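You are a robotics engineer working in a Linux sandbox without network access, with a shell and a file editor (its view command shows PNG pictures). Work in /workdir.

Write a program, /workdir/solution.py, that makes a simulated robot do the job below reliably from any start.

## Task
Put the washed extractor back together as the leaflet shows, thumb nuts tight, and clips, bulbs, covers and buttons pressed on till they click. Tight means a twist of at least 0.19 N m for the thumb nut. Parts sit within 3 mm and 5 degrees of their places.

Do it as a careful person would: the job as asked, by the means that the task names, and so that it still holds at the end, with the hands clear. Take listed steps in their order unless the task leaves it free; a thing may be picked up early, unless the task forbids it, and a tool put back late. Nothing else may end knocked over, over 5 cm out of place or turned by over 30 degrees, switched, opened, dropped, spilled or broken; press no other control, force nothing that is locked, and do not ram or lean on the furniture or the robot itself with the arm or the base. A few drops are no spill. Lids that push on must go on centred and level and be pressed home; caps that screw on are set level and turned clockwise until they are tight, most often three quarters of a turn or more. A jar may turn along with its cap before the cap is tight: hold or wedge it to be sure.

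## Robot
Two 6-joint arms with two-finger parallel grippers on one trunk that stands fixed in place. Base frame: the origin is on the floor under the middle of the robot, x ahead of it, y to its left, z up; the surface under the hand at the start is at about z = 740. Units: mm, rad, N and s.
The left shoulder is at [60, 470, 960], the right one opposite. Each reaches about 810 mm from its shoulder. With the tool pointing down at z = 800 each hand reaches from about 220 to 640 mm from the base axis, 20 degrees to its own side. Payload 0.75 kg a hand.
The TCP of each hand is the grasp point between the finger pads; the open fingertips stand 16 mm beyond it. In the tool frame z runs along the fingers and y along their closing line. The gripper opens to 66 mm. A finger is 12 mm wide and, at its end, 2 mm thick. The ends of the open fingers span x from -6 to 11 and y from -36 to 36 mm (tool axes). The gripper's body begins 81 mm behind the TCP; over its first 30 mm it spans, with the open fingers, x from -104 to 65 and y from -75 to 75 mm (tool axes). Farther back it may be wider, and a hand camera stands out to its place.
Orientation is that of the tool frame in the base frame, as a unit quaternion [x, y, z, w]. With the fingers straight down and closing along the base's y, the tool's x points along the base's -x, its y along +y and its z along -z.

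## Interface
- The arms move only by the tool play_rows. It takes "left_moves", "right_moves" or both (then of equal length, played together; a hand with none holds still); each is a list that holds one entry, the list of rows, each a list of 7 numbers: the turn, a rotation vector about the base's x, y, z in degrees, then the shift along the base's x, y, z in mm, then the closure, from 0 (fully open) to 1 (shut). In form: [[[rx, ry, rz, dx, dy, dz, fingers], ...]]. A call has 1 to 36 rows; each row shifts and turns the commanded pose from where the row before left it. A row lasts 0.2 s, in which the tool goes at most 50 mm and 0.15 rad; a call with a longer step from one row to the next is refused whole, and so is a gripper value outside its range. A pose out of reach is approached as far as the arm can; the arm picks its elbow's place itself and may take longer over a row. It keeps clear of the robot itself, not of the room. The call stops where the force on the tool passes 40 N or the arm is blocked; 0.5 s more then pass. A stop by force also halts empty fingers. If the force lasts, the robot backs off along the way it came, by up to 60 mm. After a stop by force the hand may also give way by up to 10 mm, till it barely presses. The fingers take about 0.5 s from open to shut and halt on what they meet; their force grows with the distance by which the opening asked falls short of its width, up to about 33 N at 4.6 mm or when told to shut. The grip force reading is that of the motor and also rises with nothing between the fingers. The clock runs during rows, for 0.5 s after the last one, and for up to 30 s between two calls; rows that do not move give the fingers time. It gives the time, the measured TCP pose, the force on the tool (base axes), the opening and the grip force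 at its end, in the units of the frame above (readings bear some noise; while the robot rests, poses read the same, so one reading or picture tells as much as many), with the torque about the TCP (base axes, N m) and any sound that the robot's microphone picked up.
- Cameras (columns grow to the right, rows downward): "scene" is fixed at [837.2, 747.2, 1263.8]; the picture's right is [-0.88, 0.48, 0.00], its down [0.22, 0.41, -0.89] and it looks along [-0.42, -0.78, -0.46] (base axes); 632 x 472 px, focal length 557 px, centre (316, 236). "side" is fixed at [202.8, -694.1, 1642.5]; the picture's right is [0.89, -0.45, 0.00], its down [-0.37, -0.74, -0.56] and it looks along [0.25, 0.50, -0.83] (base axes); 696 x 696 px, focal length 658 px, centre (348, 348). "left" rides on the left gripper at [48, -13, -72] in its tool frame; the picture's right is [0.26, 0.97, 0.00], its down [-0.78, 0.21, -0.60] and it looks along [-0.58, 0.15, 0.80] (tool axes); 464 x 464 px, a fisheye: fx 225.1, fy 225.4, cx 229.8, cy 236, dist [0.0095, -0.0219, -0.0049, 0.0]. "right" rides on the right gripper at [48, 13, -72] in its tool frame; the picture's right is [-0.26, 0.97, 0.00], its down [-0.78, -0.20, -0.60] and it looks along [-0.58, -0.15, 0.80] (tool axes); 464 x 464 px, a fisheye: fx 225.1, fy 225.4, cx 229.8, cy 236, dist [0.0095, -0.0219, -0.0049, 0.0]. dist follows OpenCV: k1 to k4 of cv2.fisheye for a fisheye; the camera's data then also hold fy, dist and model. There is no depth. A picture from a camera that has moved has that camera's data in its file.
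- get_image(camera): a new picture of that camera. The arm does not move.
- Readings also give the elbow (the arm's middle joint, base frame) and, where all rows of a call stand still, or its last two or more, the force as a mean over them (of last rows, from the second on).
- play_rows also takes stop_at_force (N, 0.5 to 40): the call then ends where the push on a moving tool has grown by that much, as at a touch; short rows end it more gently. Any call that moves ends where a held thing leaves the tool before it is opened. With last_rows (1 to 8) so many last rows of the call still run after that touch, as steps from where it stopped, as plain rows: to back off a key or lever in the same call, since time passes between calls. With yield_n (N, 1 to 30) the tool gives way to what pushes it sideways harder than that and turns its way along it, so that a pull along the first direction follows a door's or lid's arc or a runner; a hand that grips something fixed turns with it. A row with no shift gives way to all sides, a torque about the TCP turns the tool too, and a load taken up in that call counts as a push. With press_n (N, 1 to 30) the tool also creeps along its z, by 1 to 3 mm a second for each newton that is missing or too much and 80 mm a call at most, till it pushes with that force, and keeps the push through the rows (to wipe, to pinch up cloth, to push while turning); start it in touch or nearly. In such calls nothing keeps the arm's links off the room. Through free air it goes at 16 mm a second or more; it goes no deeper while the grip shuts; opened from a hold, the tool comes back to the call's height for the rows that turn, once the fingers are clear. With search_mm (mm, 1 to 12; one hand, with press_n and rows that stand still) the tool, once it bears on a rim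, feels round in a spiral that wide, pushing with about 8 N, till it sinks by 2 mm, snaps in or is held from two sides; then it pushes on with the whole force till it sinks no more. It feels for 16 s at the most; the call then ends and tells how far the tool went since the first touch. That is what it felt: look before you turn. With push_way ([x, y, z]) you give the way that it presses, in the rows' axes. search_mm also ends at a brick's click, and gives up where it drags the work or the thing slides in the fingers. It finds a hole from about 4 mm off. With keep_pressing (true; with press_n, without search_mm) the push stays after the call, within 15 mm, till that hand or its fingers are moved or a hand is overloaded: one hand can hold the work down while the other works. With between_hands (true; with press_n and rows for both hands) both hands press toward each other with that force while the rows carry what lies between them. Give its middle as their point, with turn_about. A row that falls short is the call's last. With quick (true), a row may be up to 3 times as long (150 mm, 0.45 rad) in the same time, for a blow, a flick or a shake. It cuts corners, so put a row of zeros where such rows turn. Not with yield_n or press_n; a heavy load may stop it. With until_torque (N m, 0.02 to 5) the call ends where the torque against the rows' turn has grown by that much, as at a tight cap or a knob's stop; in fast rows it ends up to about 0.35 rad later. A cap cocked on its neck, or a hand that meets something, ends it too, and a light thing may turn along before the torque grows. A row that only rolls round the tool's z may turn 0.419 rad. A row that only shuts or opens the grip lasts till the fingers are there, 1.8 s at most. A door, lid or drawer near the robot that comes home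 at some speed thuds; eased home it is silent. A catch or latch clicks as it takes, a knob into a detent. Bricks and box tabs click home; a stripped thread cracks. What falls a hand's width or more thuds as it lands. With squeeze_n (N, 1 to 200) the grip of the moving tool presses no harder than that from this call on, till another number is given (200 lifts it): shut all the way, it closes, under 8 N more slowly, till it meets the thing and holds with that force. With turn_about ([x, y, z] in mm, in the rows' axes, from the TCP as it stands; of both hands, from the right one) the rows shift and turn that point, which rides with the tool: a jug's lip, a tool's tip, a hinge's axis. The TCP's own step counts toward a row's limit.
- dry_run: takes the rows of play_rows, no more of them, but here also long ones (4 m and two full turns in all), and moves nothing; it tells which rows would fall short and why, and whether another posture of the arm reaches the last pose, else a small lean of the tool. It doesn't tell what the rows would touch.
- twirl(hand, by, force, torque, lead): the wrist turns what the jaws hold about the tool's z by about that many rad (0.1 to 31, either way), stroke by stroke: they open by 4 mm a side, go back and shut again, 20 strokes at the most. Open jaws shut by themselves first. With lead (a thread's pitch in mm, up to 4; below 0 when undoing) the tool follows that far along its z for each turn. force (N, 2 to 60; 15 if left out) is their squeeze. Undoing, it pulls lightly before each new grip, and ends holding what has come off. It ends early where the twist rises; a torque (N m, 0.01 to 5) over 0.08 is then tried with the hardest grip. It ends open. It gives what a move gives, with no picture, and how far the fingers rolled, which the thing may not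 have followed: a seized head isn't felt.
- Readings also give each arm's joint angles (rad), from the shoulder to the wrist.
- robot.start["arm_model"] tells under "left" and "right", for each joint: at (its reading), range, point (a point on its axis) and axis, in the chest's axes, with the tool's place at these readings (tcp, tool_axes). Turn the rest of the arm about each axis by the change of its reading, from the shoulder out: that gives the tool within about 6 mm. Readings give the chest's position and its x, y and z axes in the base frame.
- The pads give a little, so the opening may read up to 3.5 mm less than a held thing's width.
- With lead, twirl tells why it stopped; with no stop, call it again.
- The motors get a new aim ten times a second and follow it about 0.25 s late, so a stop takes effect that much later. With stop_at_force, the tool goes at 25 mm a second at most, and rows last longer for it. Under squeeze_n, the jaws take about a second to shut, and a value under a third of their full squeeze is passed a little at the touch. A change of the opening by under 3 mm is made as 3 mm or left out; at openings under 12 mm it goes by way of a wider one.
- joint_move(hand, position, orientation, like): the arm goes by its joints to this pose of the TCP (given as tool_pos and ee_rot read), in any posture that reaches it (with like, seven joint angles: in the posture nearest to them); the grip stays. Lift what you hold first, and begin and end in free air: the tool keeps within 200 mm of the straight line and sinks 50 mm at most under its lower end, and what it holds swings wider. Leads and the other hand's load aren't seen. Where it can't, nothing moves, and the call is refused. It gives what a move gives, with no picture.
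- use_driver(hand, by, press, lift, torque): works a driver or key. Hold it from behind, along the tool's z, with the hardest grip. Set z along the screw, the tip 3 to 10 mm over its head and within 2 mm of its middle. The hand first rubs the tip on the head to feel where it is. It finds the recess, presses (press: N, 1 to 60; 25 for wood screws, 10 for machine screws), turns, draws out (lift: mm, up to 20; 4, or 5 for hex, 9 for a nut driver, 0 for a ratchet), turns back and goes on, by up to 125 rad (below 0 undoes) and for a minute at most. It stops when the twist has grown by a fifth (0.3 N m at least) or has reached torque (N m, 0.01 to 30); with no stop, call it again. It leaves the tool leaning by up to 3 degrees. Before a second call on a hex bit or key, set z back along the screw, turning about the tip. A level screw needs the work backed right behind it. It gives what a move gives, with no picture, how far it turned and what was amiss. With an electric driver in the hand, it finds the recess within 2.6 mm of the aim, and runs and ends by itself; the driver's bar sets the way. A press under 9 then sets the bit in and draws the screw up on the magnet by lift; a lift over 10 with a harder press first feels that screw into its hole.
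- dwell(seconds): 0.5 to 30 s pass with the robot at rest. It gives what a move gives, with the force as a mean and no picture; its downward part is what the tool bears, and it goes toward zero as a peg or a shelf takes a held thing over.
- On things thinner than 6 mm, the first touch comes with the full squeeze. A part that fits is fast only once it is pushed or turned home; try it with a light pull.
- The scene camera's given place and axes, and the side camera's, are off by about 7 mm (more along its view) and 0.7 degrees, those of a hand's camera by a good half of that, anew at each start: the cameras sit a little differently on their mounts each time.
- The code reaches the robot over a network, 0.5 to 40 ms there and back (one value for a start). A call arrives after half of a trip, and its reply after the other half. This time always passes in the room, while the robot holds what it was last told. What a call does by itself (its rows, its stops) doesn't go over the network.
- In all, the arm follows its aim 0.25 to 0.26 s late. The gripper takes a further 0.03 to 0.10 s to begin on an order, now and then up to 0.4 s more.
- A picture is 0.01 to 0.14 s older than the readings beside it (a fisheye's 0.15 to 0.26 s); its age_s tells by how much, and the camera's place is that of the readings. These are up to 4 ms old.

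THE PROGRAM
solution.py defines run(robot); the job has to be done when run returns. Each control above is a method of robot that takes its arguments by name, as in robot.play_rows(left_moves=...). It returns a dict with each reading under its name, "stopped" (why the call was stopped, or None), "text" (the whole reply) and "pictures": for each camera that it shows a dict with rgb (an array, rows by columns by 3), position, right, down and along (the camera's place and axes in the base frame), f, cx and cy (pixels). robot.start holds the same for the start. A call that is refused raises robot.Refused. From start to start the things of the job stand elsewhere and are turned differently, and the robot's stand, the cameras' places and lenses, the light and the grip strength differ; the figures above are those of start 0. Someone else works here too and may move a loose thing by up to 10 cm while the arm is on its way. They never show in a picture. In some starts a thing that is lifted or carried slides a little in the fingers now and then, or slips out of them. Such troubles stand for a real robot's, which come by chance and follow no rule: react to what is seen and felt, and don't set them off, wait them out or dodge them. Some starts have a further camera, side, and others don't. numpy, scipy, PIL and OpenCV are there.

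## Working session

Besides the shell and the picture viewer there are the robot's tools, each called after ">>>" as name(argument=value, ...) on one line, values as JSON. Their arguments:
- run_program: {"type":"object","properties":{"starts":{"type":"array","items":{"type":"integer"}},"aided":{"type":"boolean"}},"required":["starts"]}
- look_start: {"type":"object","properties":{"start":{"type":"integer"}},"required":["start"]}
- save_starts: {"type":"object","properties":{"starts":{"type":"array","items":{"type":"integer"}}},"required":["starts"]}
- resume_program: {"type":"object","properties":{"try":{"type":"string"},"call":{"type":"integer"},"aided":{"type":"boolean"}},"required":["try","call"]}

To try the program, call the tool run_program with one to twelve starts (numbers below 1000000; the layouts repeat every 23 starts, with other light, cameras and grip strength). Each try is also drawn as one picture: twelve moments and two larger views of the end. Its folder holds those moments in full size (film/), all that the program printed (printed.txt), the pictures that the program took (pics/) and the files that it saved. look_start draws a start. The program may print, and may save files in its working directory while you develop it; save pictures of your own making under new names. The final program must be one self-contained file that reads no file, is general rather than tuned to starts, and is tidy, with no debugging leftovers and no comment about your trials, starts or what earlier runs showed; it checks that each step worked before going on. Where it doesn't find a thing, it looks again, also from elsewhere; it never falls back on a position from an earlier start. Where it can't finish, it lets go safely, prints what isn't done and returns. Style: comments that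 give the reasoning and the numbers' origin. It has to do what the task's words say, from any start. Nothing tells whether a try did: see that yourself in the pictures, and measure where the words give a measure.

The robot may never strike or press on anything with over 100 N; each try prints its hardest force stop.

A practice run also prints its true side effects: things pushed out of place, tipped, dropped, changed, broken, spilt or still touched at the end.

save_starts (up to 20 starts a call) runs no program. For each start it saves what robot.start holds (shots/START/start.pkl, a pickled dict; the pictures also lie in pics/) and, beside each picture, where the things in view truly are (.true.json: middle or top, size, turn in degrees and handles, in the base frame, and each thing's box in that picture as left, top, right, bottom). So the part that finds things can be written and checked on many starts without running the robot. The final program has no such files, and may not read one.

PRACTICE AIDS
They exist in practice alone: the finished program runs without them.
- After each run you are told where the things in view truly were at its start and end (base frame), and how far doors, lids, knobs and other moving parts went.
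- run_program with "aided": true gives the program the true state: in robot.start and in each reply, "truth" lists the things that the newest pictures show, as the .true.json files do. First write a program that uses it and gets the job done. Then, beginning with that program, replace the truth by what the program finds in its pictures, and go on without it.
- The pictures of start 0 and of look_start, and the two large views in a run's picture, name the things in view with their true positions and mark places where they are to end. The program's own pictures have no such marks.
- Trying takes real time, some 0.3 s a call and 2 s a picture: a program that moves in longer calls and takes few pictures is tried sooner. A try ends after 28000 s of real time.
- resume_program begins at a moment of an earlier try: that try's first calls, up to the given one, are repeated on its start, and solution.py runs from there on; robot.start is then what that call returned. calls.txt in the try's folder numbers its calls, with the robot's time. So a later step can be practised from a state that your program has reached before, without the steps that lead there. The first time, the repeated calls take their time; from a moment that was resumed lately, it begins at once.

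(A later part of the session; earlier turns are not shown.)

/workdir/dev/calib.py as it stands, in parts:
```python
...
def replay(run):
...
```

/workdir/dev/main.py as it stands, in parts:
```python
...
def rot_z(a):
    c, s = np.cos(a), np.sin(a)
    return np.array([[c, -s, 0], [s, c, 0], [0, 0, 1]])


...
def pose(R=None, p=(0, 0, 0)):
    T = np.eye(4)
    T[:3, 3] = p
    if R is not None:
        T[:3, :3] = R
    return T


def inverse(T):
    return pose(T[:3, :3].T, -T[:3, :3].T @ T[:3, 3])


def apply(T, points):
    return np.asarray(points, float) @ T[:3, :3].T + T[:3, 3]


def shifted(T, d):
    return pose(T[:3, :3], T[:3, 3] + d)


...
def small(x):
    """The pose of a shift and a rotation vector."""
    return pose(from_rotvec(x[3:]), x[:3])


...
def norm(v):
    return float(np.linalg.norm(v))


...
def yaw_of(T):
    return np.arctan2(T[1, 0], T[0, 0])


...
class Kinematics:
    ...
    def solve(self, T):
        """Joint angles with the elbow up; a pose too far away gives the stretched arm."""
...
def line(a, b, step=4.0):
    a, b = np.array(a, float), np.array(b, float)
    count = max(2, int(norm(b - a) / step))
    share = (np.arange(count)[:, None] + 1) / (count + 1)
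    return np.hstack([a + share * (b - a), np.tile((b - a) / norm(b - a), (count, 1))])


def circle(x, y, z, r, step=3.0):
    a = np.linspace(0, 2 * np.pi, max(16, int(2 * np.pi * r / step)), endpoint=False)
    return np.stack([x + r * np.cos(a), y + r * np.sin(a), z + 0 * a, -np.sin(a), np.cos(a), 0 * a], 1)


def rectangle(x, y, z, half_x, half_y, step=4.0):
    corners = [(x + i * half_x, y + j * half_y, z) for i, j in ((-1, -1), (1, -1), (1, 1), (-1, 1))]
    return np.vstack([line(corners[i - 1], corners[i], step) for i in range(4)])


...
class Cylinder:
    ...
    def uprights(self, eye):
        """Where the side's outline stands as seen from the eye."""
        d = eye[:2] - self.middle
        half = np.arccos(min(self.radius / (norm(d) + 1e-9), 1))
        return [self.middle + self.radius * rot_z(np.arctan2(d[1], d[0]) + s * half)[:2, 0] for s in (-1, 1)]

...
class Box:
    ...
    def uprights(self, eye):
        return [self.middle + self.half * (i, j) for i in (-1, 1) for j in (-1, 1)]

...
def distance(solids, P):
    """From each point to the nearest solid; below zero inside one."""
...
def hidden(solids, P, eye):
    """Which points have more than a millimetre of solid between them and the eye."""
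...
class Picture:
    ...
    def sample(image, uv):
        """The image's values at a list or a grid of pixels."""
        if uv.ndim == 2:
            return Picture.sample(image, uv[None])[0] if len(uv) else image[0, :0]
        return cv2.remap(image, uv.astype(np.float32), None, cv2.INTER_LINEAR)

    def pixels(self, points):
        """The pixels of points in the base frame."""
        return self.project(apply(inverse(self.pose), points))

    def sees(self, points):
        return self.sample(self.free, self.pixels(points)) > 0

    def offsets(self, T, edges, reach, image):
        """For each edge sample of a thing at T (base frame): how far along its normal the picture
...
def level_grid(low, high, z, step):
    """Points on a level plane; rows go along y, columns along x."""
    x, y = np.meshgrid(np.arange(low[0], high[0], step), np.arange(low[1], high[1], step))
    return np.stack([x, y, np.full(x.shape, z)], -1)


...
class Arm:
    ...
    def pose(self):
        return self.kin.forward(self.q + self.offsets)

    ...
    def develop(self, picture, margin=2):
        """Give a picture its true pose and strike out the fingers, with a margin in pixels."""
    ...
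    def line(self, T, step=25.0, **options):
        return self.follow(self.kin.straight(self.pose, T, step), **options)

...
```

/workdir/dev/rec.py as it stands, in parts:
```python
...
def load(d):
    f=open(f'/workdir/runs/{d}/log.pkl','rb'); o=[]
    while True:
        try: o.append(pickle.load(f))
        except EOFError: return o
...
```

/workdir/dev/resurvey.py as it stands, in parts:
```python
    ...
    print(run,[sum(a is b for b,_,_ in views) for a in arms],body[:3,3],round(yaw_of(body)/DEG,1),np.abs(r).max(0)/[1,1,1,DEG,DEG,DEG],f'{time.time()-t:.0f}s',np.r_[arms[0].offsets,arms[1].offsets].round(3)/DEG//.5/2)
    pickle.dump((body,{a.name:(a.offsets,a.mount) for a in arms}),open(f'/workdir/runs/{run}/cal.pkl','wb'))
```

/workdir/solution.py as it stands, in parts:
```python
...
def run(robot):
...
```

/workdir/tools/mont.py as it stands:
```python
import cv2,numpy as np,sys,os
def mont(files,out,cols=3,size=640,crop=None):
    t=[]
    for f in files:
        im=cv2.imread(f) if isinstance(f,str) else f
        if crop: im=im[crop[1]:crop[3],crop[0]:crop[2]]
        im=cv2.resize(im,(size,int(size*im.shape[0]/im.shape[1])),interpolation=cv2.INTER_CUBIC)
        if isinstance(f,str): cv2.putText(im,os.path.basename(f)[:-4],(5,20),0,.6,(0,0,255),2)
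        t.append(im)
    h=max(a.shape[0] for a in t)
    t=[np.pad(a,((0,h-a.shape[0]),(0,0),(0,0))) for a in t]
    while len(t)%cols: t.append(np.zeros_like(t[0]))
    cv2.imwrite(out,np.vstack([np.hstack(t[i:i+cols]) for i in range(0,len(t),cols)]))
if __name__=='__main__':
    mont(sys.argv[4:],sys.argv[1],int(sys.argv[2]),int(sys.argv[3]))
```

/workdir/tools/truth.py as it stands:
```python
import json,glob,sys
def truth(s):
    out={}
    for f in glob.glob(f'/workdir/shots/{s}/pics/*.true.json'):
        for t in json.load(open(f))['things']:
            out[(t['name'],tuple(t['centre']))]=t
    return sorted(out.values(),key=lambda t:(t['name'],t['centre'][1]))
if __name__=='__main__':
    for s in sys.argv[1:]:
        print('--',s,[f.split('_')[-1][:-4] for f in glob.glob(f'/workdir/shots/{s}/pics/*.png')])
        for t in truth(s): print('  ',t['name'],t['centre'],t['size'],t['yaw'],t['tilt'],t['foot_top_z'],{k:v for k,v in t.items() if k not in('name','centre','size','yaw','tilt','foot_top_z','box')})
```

View /workdir/v/m1.png

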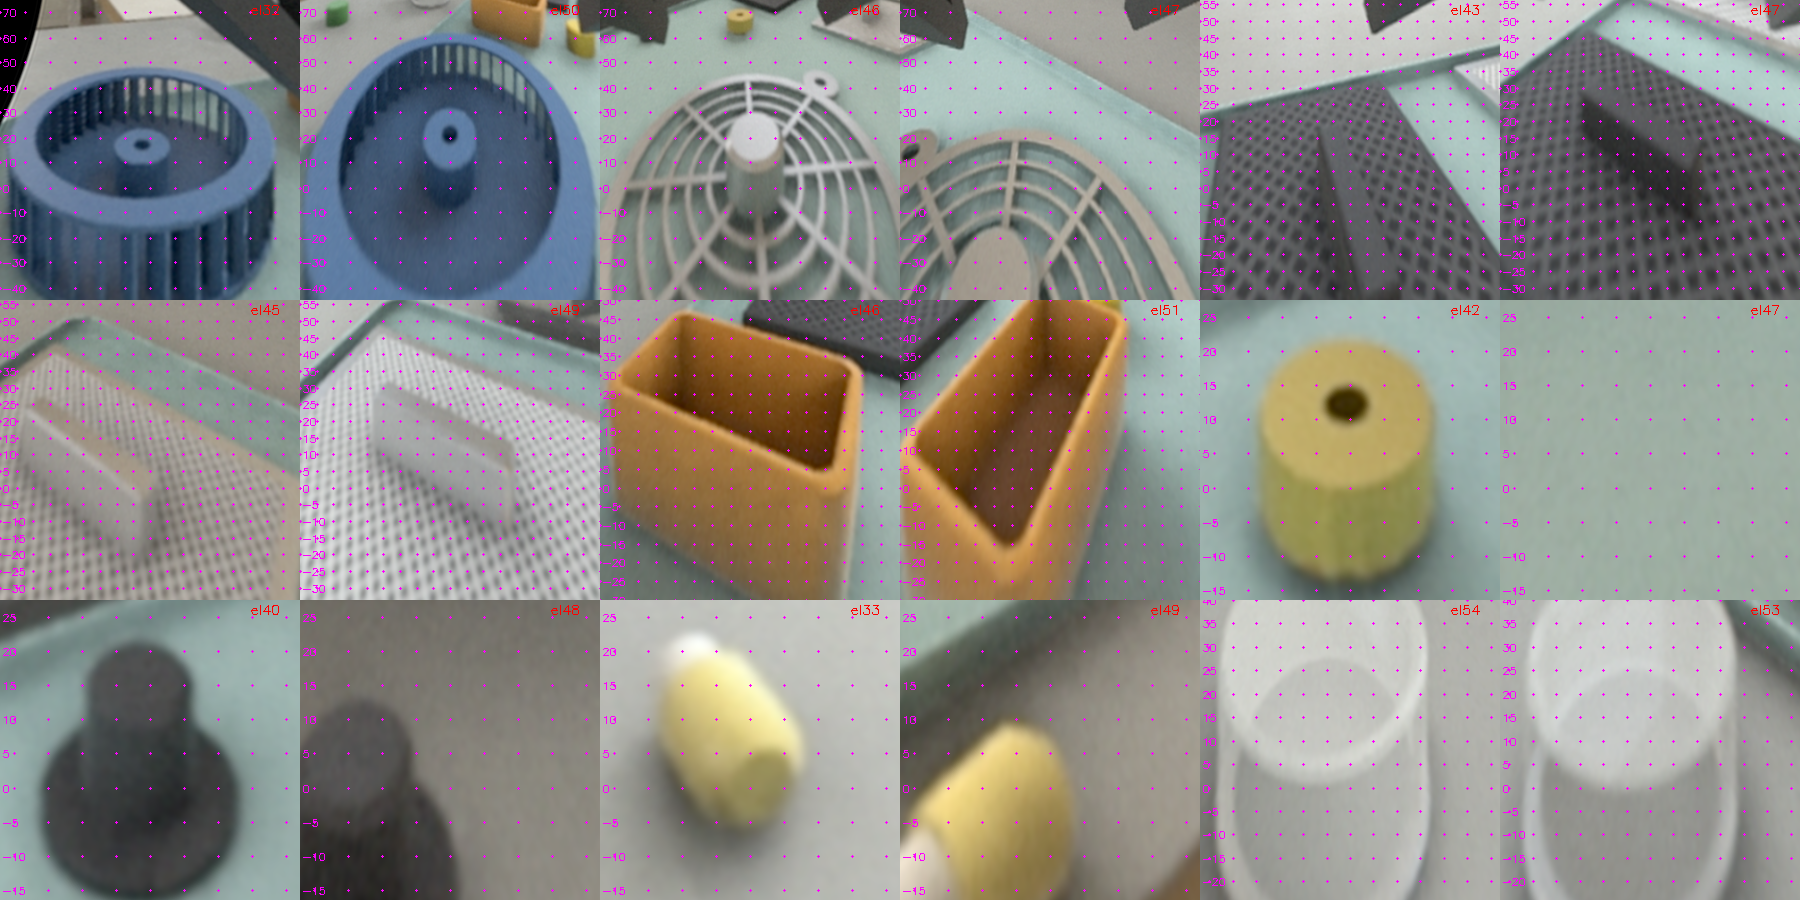

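```bash
cd /workdir; cat > /tmp/g.py <<'E'
import sys; sys.path.insert(0,'/workdir/dev')
from parts_data import *
D=pickle.load(open('/tmp/parts.pkl','rb'))
Z=np.zeros((0,6))
M={
'fan impeller':(dict(r=50,h=28,ri=42,hr=11,hh=20,b=3),lambda a:([Cylinder(a['r'],0,a['h'])],np.vstack([circle(0,0,a['h'],a['ri']),circle(0,0,a['hh'],a['hr'],2),circle(0,0,a['hh'],a['b'])]))),
'fan guard':(dict(r=57,t=3,ri=52,e=65,er=11,eh=4,kr=10,kh=20),lambda a:([Cylinder(a['r'],0,a['t']),Cylinder(a['er'],0,a['t'],0,a['e']),Cylinder(a['er'],0,a['t'],0,-a['e']),Cylinder(a['kr'],a['t'],a['kh'])],np.vstack([circle(0,0,a['t'],a['ri']),circle(0,a['e'],a['t'],a['eh']),circle(0,-a['e'],a['t'],a['eh'])]))),
'charcoal filter':(dict(x=34,y=55,t=7,tx=4,ty=18,h=23),lambda a:([Box(a['x'],a['y'],0,a['t']),Box(a['tx'],a['ty'],a['t'],a['h'])],Z)),
'grease filter':(dict(x=40,y=55,t=5,tx=4,ty=18,h=22),lambda a:([Box(a['x'],a['y'],0,a['t']),Box(a['tx'],a['ty'],a['t'],a['h'])],Z)),
'grease cup':(dict(x=30,y=17,h=32,w=2),lambda a:([Box(a['x'],a['y'],0,a['h'])],rectangle(0,0,a['h'],a['x']-a['w'],a['y']-a['w']))),
'thumb nut':(dict(r=12.5,h=15,b=3),lambda a:([Cylinder(a['r'],0,a['h'])],circle(0,0,a['h'],a['b']))),
'filter clip':(dict(r=14.5,t=3,kr=7.5,h=19),lambda a:([Cylinder(a['r'],0,a['t']),Cylinder(a['kr'],a['t'],a['h'])],Z)),
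'lamp cover':(dict(r=22,h=35),lambda a:([Cylinder(a['r'],0,a['h'])],Z)),
}
def alledges(m,eye):
    solids,marks=m; E=[]
    for s in solids:
        E+=[s.rim(s.high),s.rim(s.low)]+[line((*u,s.low),(*u,s.high),2.1) for u in s.uprights(eye)]
    E=np.vstack(E); ok=~hidden(solids,E[:,:3],eye)&(distance(solids,E[:,:3]+[0,0,-.0])>-.3)
    return np.vstack([E,marks]),np.r_[ok,np.ones(len(marks),bool)]
def vis(m):
    def f(p,T):
        E,ok=alledges(m,apply(inverse(T),p.pose[:3,3])); return E[ok&p.sees(apply(T,E[:,:3]))]
    return f
ims=[]
for name,(a,make) in M.items():
    a={k:float(v)+.013 for k,v in a.items()}; views=[]; e=vis(make(a))
    for di,(pics,T,body) in enumerate(D):
        for ti,t in enumerate(T):
            if t['name']!=name: continue
            P=pose(rot_z(t['yaw']*DEG),[*t['centre'][:2],t['foot_top_z'][0]])
            for p in pics:
                if norm(P[:3,3]-p.pose[:3,3])>230 or p.sees(P[:3,3]+circle(0,0,10,t['size'][0]/2)[:,:3]).mean()<.7: continue
                f=max((Fit([p],shifted(P,(i,j,0)),e,P,[10,10,1,.005,.005,.03],(5,3,2,2)) for i in(-6,-3,0,3,6) for j in(-6,-3,0,3,6)),key=lambda f:f.support)
                if f.support>.5: views.append([p,f.pose,(di,ti,p.name),f.support])
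    K=list(a); G=sorted({v[2] for v in views})
    for it in range(6):
        m=make(a); N=len(K)+6*len(views); H=np.zeros((N,N)); g=np.zeros(N); rs=[]
        for i,(p,T,grp,_) in enumerate(views):
            eye=apply(inverse(T),p.pose[:3,3]); E,ok=alledges(m,eye); ok&=p.sees(apply(T,E[:,:3])); off,sl,J=p.offsets(T,E[ok],2,p.rgb)
            A=np.zeros((len(off),N)); s=slice(len(K)+6*i,len(K)+6*i+6); A[:,s]=J
            for k,key in enumerate(K):
                E2=alledges(make({**a,key:a[key]+1e-4}),eye)[0]; A[:,k]=((E2-E)[ok,:3]*1e4*J[:,:3]).sum(1)
            w=np.clip((sl-2.5)/12,0,1)/(1+(off/.6)**2)**2; H+=A.T@(A*w[:,None])*3; g+=A.T@(w*off)*3; rs.append(np.sqrt((w*off**2).sum()/w.sum()))
            mean=np.mean([v[1][:3,3] for v in views if v[2]==grp],0); z0=744 if mean[2]>742 else 740
            S=np.diag(1/np.array([1.5,1.5,1.5,.006,.006,.1])**2); H[s,s]+=S; g[s]+=S@gap(T,pose(rot_z(yaw_of(T)),[*mean[:2],(mean[2]+z0)/2]))
        H[:len(K),:len(K)]+=np.eye(len(K))*.5; x=np.linalg.solve(H,g)
        for k,key in enumerate(K): a[key]+=x[k]
        for i,v in enumerate(views): v[1]=v[1]@small(x[len(K)+6*i:len(K)+6*i+6])
    print(name,len(views),{k:round(float(v),1) for k,v in a.items()},'rms %.2f sup %.2f'%(np.mean(rs),np.mean([v[3] for v in views])),'z',np.mean([v[1][2,3] for v in views]).round(1))
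    for p,T,_,_ in sorted(views,key=lambda v:norm(v[1][:3,3]-v[0].pose[:3,3])-300*v[3])[:1]:
        uv=p.pixels(apply(T,vis(make(a))(p,T)[:,:3])); c=(uv.min(0)+uv.max(0))/2; k=400/np.ptp(uv,axis=0).max()
        A=np.array([[k,0,225-k*c[0]],[0,k,225-k*c[1]]]); im=cv2.warpAffine((255*(p.rgb[...,::-1]/255)**.7).astype(np.uint8),A,(450,450),flags=cv2.INTER_CUBIC)
        for u in uv*k+A[:,2]: cv2.circle(im,tuple(u.round().astype(int)),1,(0,0,255),-1)
        ims.append(im)
mont(ims,'v/m1.png',4,450)
E
time python3 /tmp/g.py
```

```text
fan impeller 5 {'r': 49.8, 'h': 28.0, 'ri': 40.8, 'hr': 10.9, 'hh': 18.0, 'b': 3.2} rms 0.23 sup 0.63 z 743.6
fan guard 2 {'r': 57.9, 't': 3.6, 'ri': 51.8, 'e': 66.3, 'er': 11.0, 'eh': 3.4, 'kr': 10.2, 'kh': 20.1} rms 0.22 sup 0.63 z 740.3
charcoal filter 21 {'x': 33.7, 'y': 54.7, 't': 8.5, 'tx': 3.8, 'ty': 18.1, 'h': 24.4} rms 0.26 sup 0.70 z 744.0
grease filter 24 {'x': 39.6, 'y': 54.7, 't': 5.0, 'tx': 3.9, 'ty': 18.1, 'h': 21.9} rms 0.28 sup 0.66 z 744.3Traceback (most recent call last):
  File "/tmp/g.py", line 43, in <module>
    E2=alledges(make({**a,key:a[key]+1e-4}),eye)[0]; A[:,k]=((E2-E)[ok,:3]*1e4*J[:,:3]).sum(1)
                                                              ~~^~
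ValueError: operands could not be broadcast together with shapes (192,6) (194,6) 

real	0m12.781s
user	0m12.617s
sys	0m0.156s
```

View /workdir/v/m1.png

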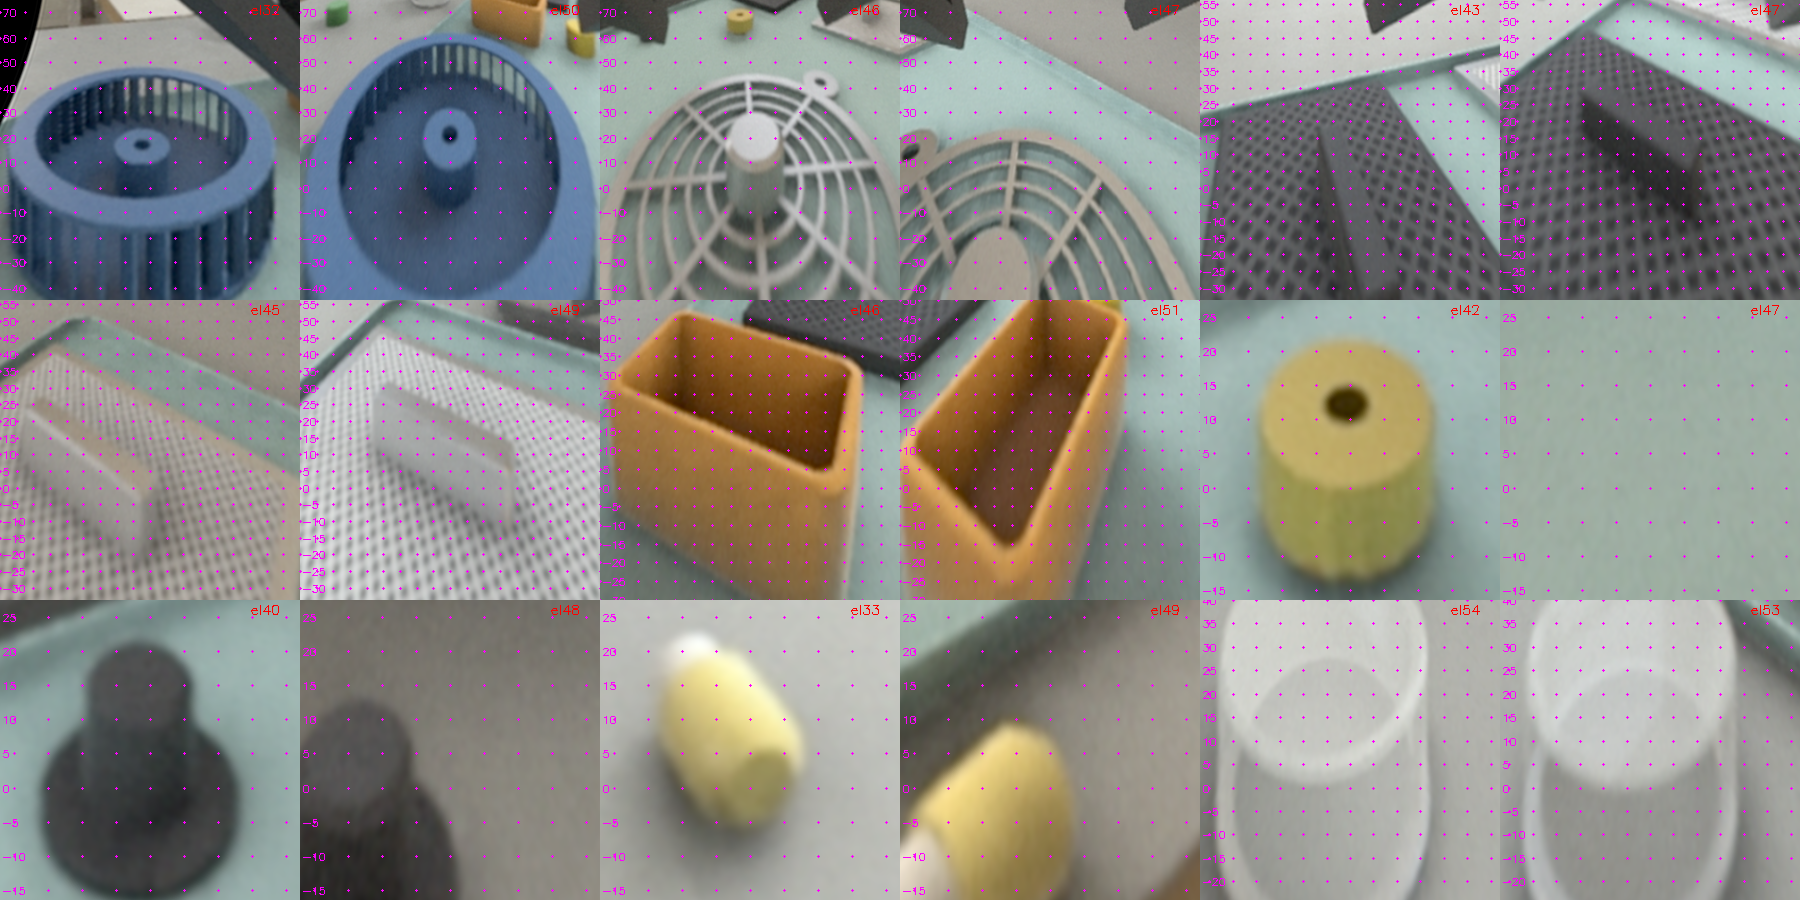

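```bash
cd /workdir; sed -i "s/E2=alledges(make({\*\*a,key:a\[key\]+1e-4}),eye)\[0\]; A\[:,k\]=((E2-E)\[ok,:3\]\*1e4\*J\[:,:3\]).sum(1)/h=1e-4 if len(alledges(make({**a,key:a[key]+1e-4}),eye)[0])==len(E) else -1e-4; E2=alledges(make({**a,key:a[key]+h}),eye)[0]; A[:,k]=((E2-E)[ok,:3]\/h*J[:,:3]).sum(1)/; s/a={k:float(v)+.013 for/a={k:float(v)*1.0013 for/; s/z0=744 if mean\[2\]>742 else 740/z0=744 if mean[2]>742 or 'guard' in name else 740/" /tmp/g.py; rm v/m1.png; python3 /tmp/g.py
```

```text
fan impeller 5 {'r': 49.8, 'h': 28.0, 'ri': 40.8, 'hr': 10.9, 'hh': 18.0, 'b': 3.2} rms 0.23 sup 0.62 z 743.6
fan guard 2 {'r': 57.1, 't': 1.5, 'ri': 51.2, 'e': 65.5, 'er': 10.8, 'eh': 3.4, 'kr': 10.1, 'kh': 17.8} rms 0.22 sup 0.63 z 743.9
charcoal filter 20 {'x': 33.8, 'y': 54.8, 't': 8.5, 'tx': 3.8, 'ty': 18.1, 'h': 24.3} rms 0.26 sup 0.71 z 743.9
grease filter 23 {'x': 39.7, 'y': 55.0, 't': 5.1, 'tx': 3.9, 'ty': 18.1, 'h': 22.1} rms 0.28 sup 0.67 z 744.1
grease cup 20 {'x': 29.4, 'y': 16.5, 'h': 31.7, 'w': 2.2} rms 0.26 sup 0.67 z 744.9
thumb nut 40 {'r': 12.2, 'h': 15.4, 'b': 3.0} rms 0.22 sup 0.84 z 743.4
filter clip 25 {'r': 14.5, 't': 1.5, 'kr': 7.8, 'h': 17.0} rms 0.25 sup 0.72 z 744.0
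lamp cover 9 {'r': 21.4, 'h': 35.0} rms 0.26 sup 0.73 z 739.4
```

View /workdir/v/m1.png

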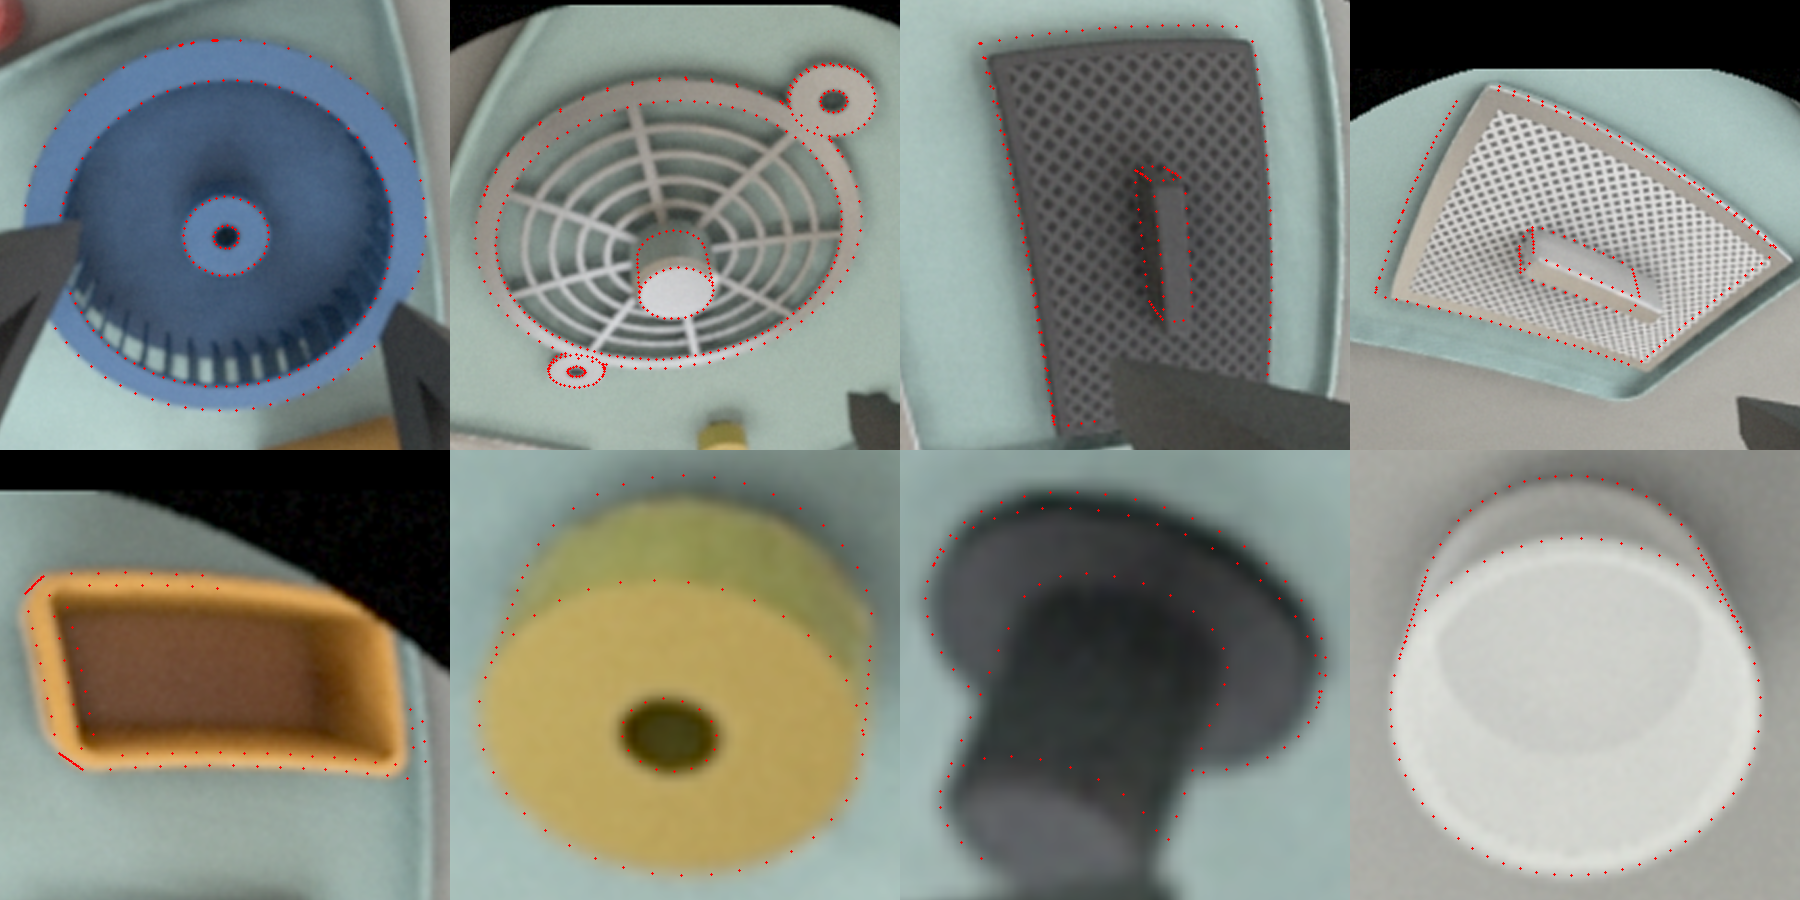

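```bash
cd /workdir
cat > dev/sv.py <<'E'
import sys; sys.path.insert(0,'/workdir/dev')
from calib import *
from mont import mont
from truth import truth
def survey_data(run):
    st,arms,pics=replay(run); body,c=pickle.load(open(f'/workdir/runs/{run}/cal.pkl','rb'))
    for h,a in arms.items(): a.offsets,a.mount=c[h]
    pics=[p.arm.develop(p) for p in pics[:26]]
    T={}
    for n,kw,r,t in load(run):
        for t in r.get('truth') or []: T[(t['name'],tuple(t['centre']))]=t
    for t in truth(int(run.split('start')[1])%23): T[(t['name'],tuple(t['centre']))]=t
    return arms,pics,body,list(T.values())
E
cat > /tmp/a.py <<'E'
import sys; sys.path.insert(0,'/workdir/dev')
from sv import *
ims=[]
for s in (0,5,9):
    arms,pics,body,T=survey_data(f'007_start{s}'); print(s,len(T),[t['name'][:6] for t in T if 'button' in t['name']])
    g=level_grid((220,-720),(860,660),755,1.6); best=np.full(g.shape[:2],1e9); im=np.zeros(g.shape,np.uint8)
    for p in pics:
        uv=p.pixels(g); d=g-p.pose[:3,3]; c=np.linalg.norm(d,axis=2)**2/-d[...,2]; c[p.sample(p.free,uv)==0]=1e9; m=c<best; best[m]=c[m]; im[m]=p.sample(p.rgb,uv)[m]
    ims.append(im[::-1,:,::-1].copy())
    if s==0: ims.append(cv2.applyColorMap(np.clip(best/3,0,255).astype(np.uint8),cv2.COLORMAP_JET)[::-1].copy())
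mont(ims,'v/m1.png',4,400)
E
python3 /tmp/a.py
```

```text
0 16 []
5 16 []
9 16 []
```

View /workdir/v/m1.png

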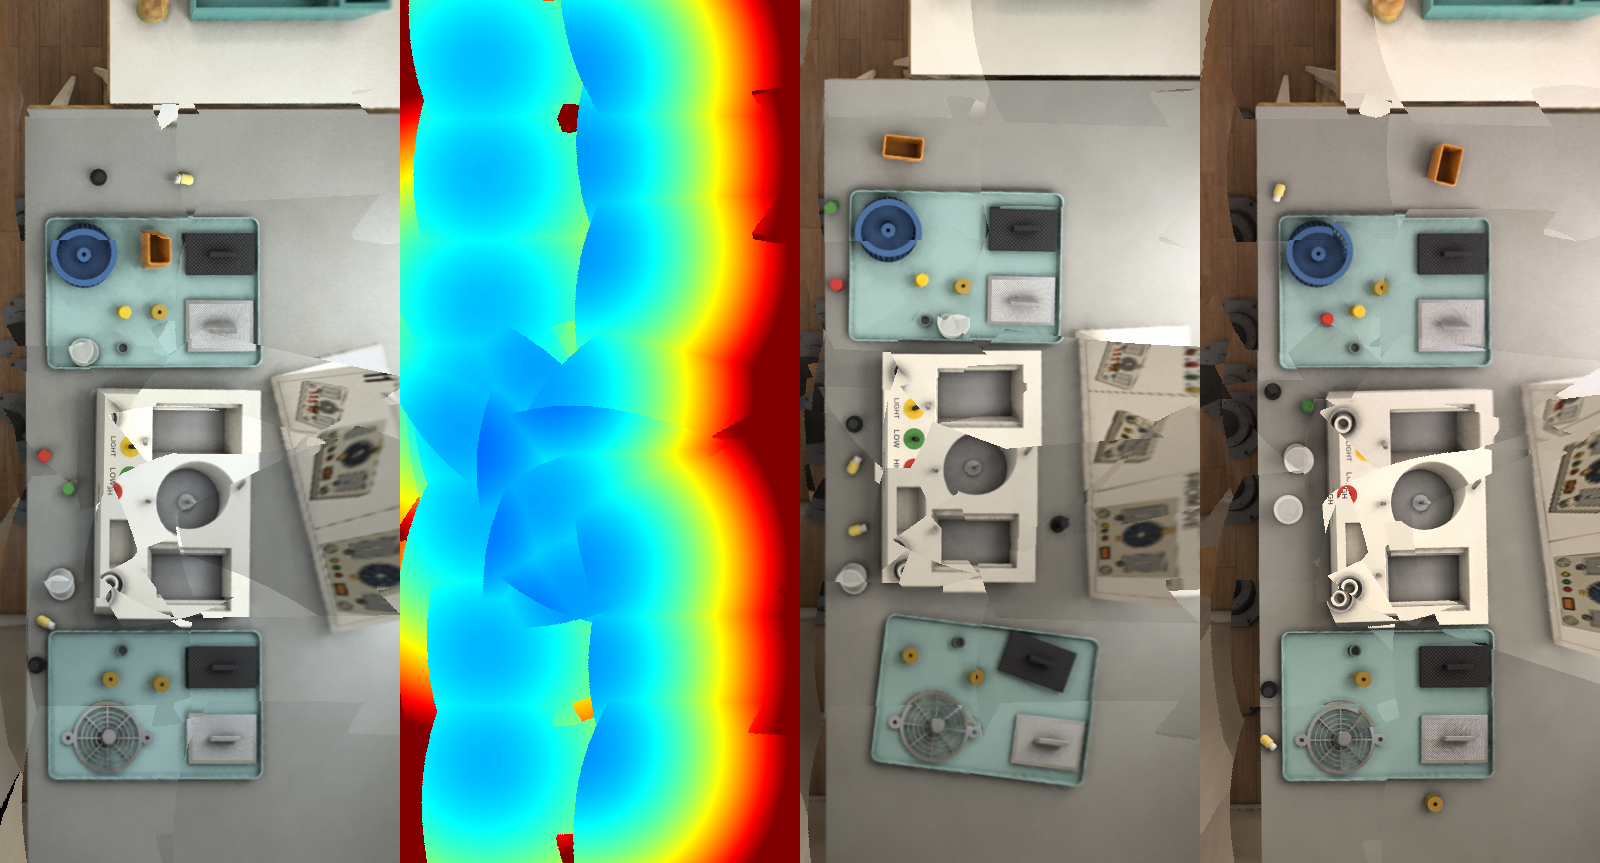

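```bash
cd /workdir; cat > /tmp/a.py <<'E'
import sys; sys.path.insert(0,'/workdir/dev')
from sv import *
from collections import defaultdict
S=defaultdict(list); W=[]
spots={'fan impeller':(45,28),'fan guard':(5,20),'charcoal filter':(25,8),'grease filter':(28,5),'grease cup':None,'thumb nut':(7.5,15),'filter clip':(4,19),'plug-in bulb':(1,14),'lamp cover':(10,35)}
for s in range(12):
    arms,pics,body,T=survey_data(f'007_start{s}'); tb=[t for t in T if 'extractor' in t['name']][0]; off=body[:3,3]-[*tb['centre'][:2],body[2,3]]
    for a in arms.values():
        own=[p for p in pics if p.arm is a]; g=level_grid((-170,-105),(170,105),0,8).reshape(-1,3); g=apply(body,g[distance(OPENINGS,g)>6]); px=[]
        for p in own[4:9]: px.append(p.sample(p.rgb,p.pixels(g[p.sees(g)])))
        px=np.vstack(px); sat=(px.max(1)>=250).mean(); px=px[(px.max(1)<250)&(px.min(1)>120)]; w=np.median(px/px.mean(1,keepdims=True),0); W.append([*w,sat,np.median(px)])
        for p in own:
            rgb=p.rgb/w; lvl=np.median(rgb[p.free>0].mean(1))
            def add(k,P):
                if p.sees(P).all() and norm(P.mean(0)-p.pose[:3,3])<300: 
                    c=np.median(p.sample(rgb.astype(np.float32),p.pixels(P)),0); S[k].append([*(c/c.sum()*300),c.mean(),c.mean()/lvl*100])
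            for k,d in DISCS.items(): add(k,apply(body,circle(*d,0,9.5)[:,:3]))
            add('body',apply(body,circle(60,-40,0,9.5)[:,:3]))
            for t in T:
                c=np.array([*t['centre'][:2],t['foot_top_z'][0]])+off*.7
                if spots.get(t['name']): add(t['name'],c+circle(0,0,spots[t['name']][1],spots[t['name']][0])[:,:3])
                if t['name']=='grease cup': add('cup',apply(pose(rot_z(t['yaw']*DEG),c),rectangle(0,0,28,28,15)[:,:3]))
                if 'button' in t['name']: add(t['name'],c+circle(0,0,18,4)[:,:3])
                if t['name']=='thumb nut': add('tray' if c[2]>742 else 'table',c+circle(0,0,0,26)[:,:3])
np.set_printoptions(precision=2); print(np.percentile(W,[0,50,100],0))
for k,v in S.items(): print(f'{k:18s}{len(v):4d}',' | '.join(' '.join(f'{x:4.0f}' for x in r) for r in np.percentile(v,[3,50,97],0).T))
E
python3 /tmp/a.py
```

```text
[[  1.     1.     0.89   0.   182.  ]
 [  1.05   1.01   0.93   0.04 215.75]
 [  1.1    1.03   1.     0.83 236.  ]]
filter clip         79   94   97   99 |   97   98  100 |  102  105  107 |   41   50   69 |   33   38   48
fan impeller        20   62   63   65 |   93   93   95 |  140  143  145 |   96  109  125 |   72   77   84
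plug-in bulb        62  113  122  125 |  108  112  113 |   62   66   76 |  132  164  218 |   99  126  152
cup                 12  126  150  156 |  100  101  103 |   42   50   71 |   89  114  135 |   59   78   86
thumb nut           57  129  134  139 |  111  112  113 |   49   54   60 |   97  121  150 |   76   91  113
lamp cover          50   95   96   98 |   99  100  100 |  103  104  105 |  148  184  215 |  112  136  159
red                127  162  182  186 |   59   61   70 |   54   57   67 |   78   95  123 |   54   67   80
green              123   81   82   89 |  128  141  143 |   75   77   83 |   77   93  124 |   53   66   79
yellow             102  139  145  146 |  119  123  124 |   30   33   42 |  126  146  168 |   83  105  121
body               115   97  100  101 |  100  100  100 |   99  100  103 |  182  219  252 |  121  153  180
charcoal filter     38   94   96   98 |   97   98   99 |  103  106  108 |   42   51   66 |   31   34   41
grease filter       39   95   97   98 |   99   99   99 |  103  105  106 |  136  162  195 |  103  111  126
fan guard           24   98  101  105 |   99  100  101 |   94   99  103 |   98  130  157 |   81  104  121
tray                25   85   86   87 |  104  105  106 |  108  109  110 |  122  147  170 |   99  111  118
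table               12   99   99  100 |  100  100  100 |   99  100  101 |  101  113  134 |   78   89   98
yellow button cap    5  143  145  145 |  123  124  124 |   32   32   33 |  142  147  152 |  115  118  134
```

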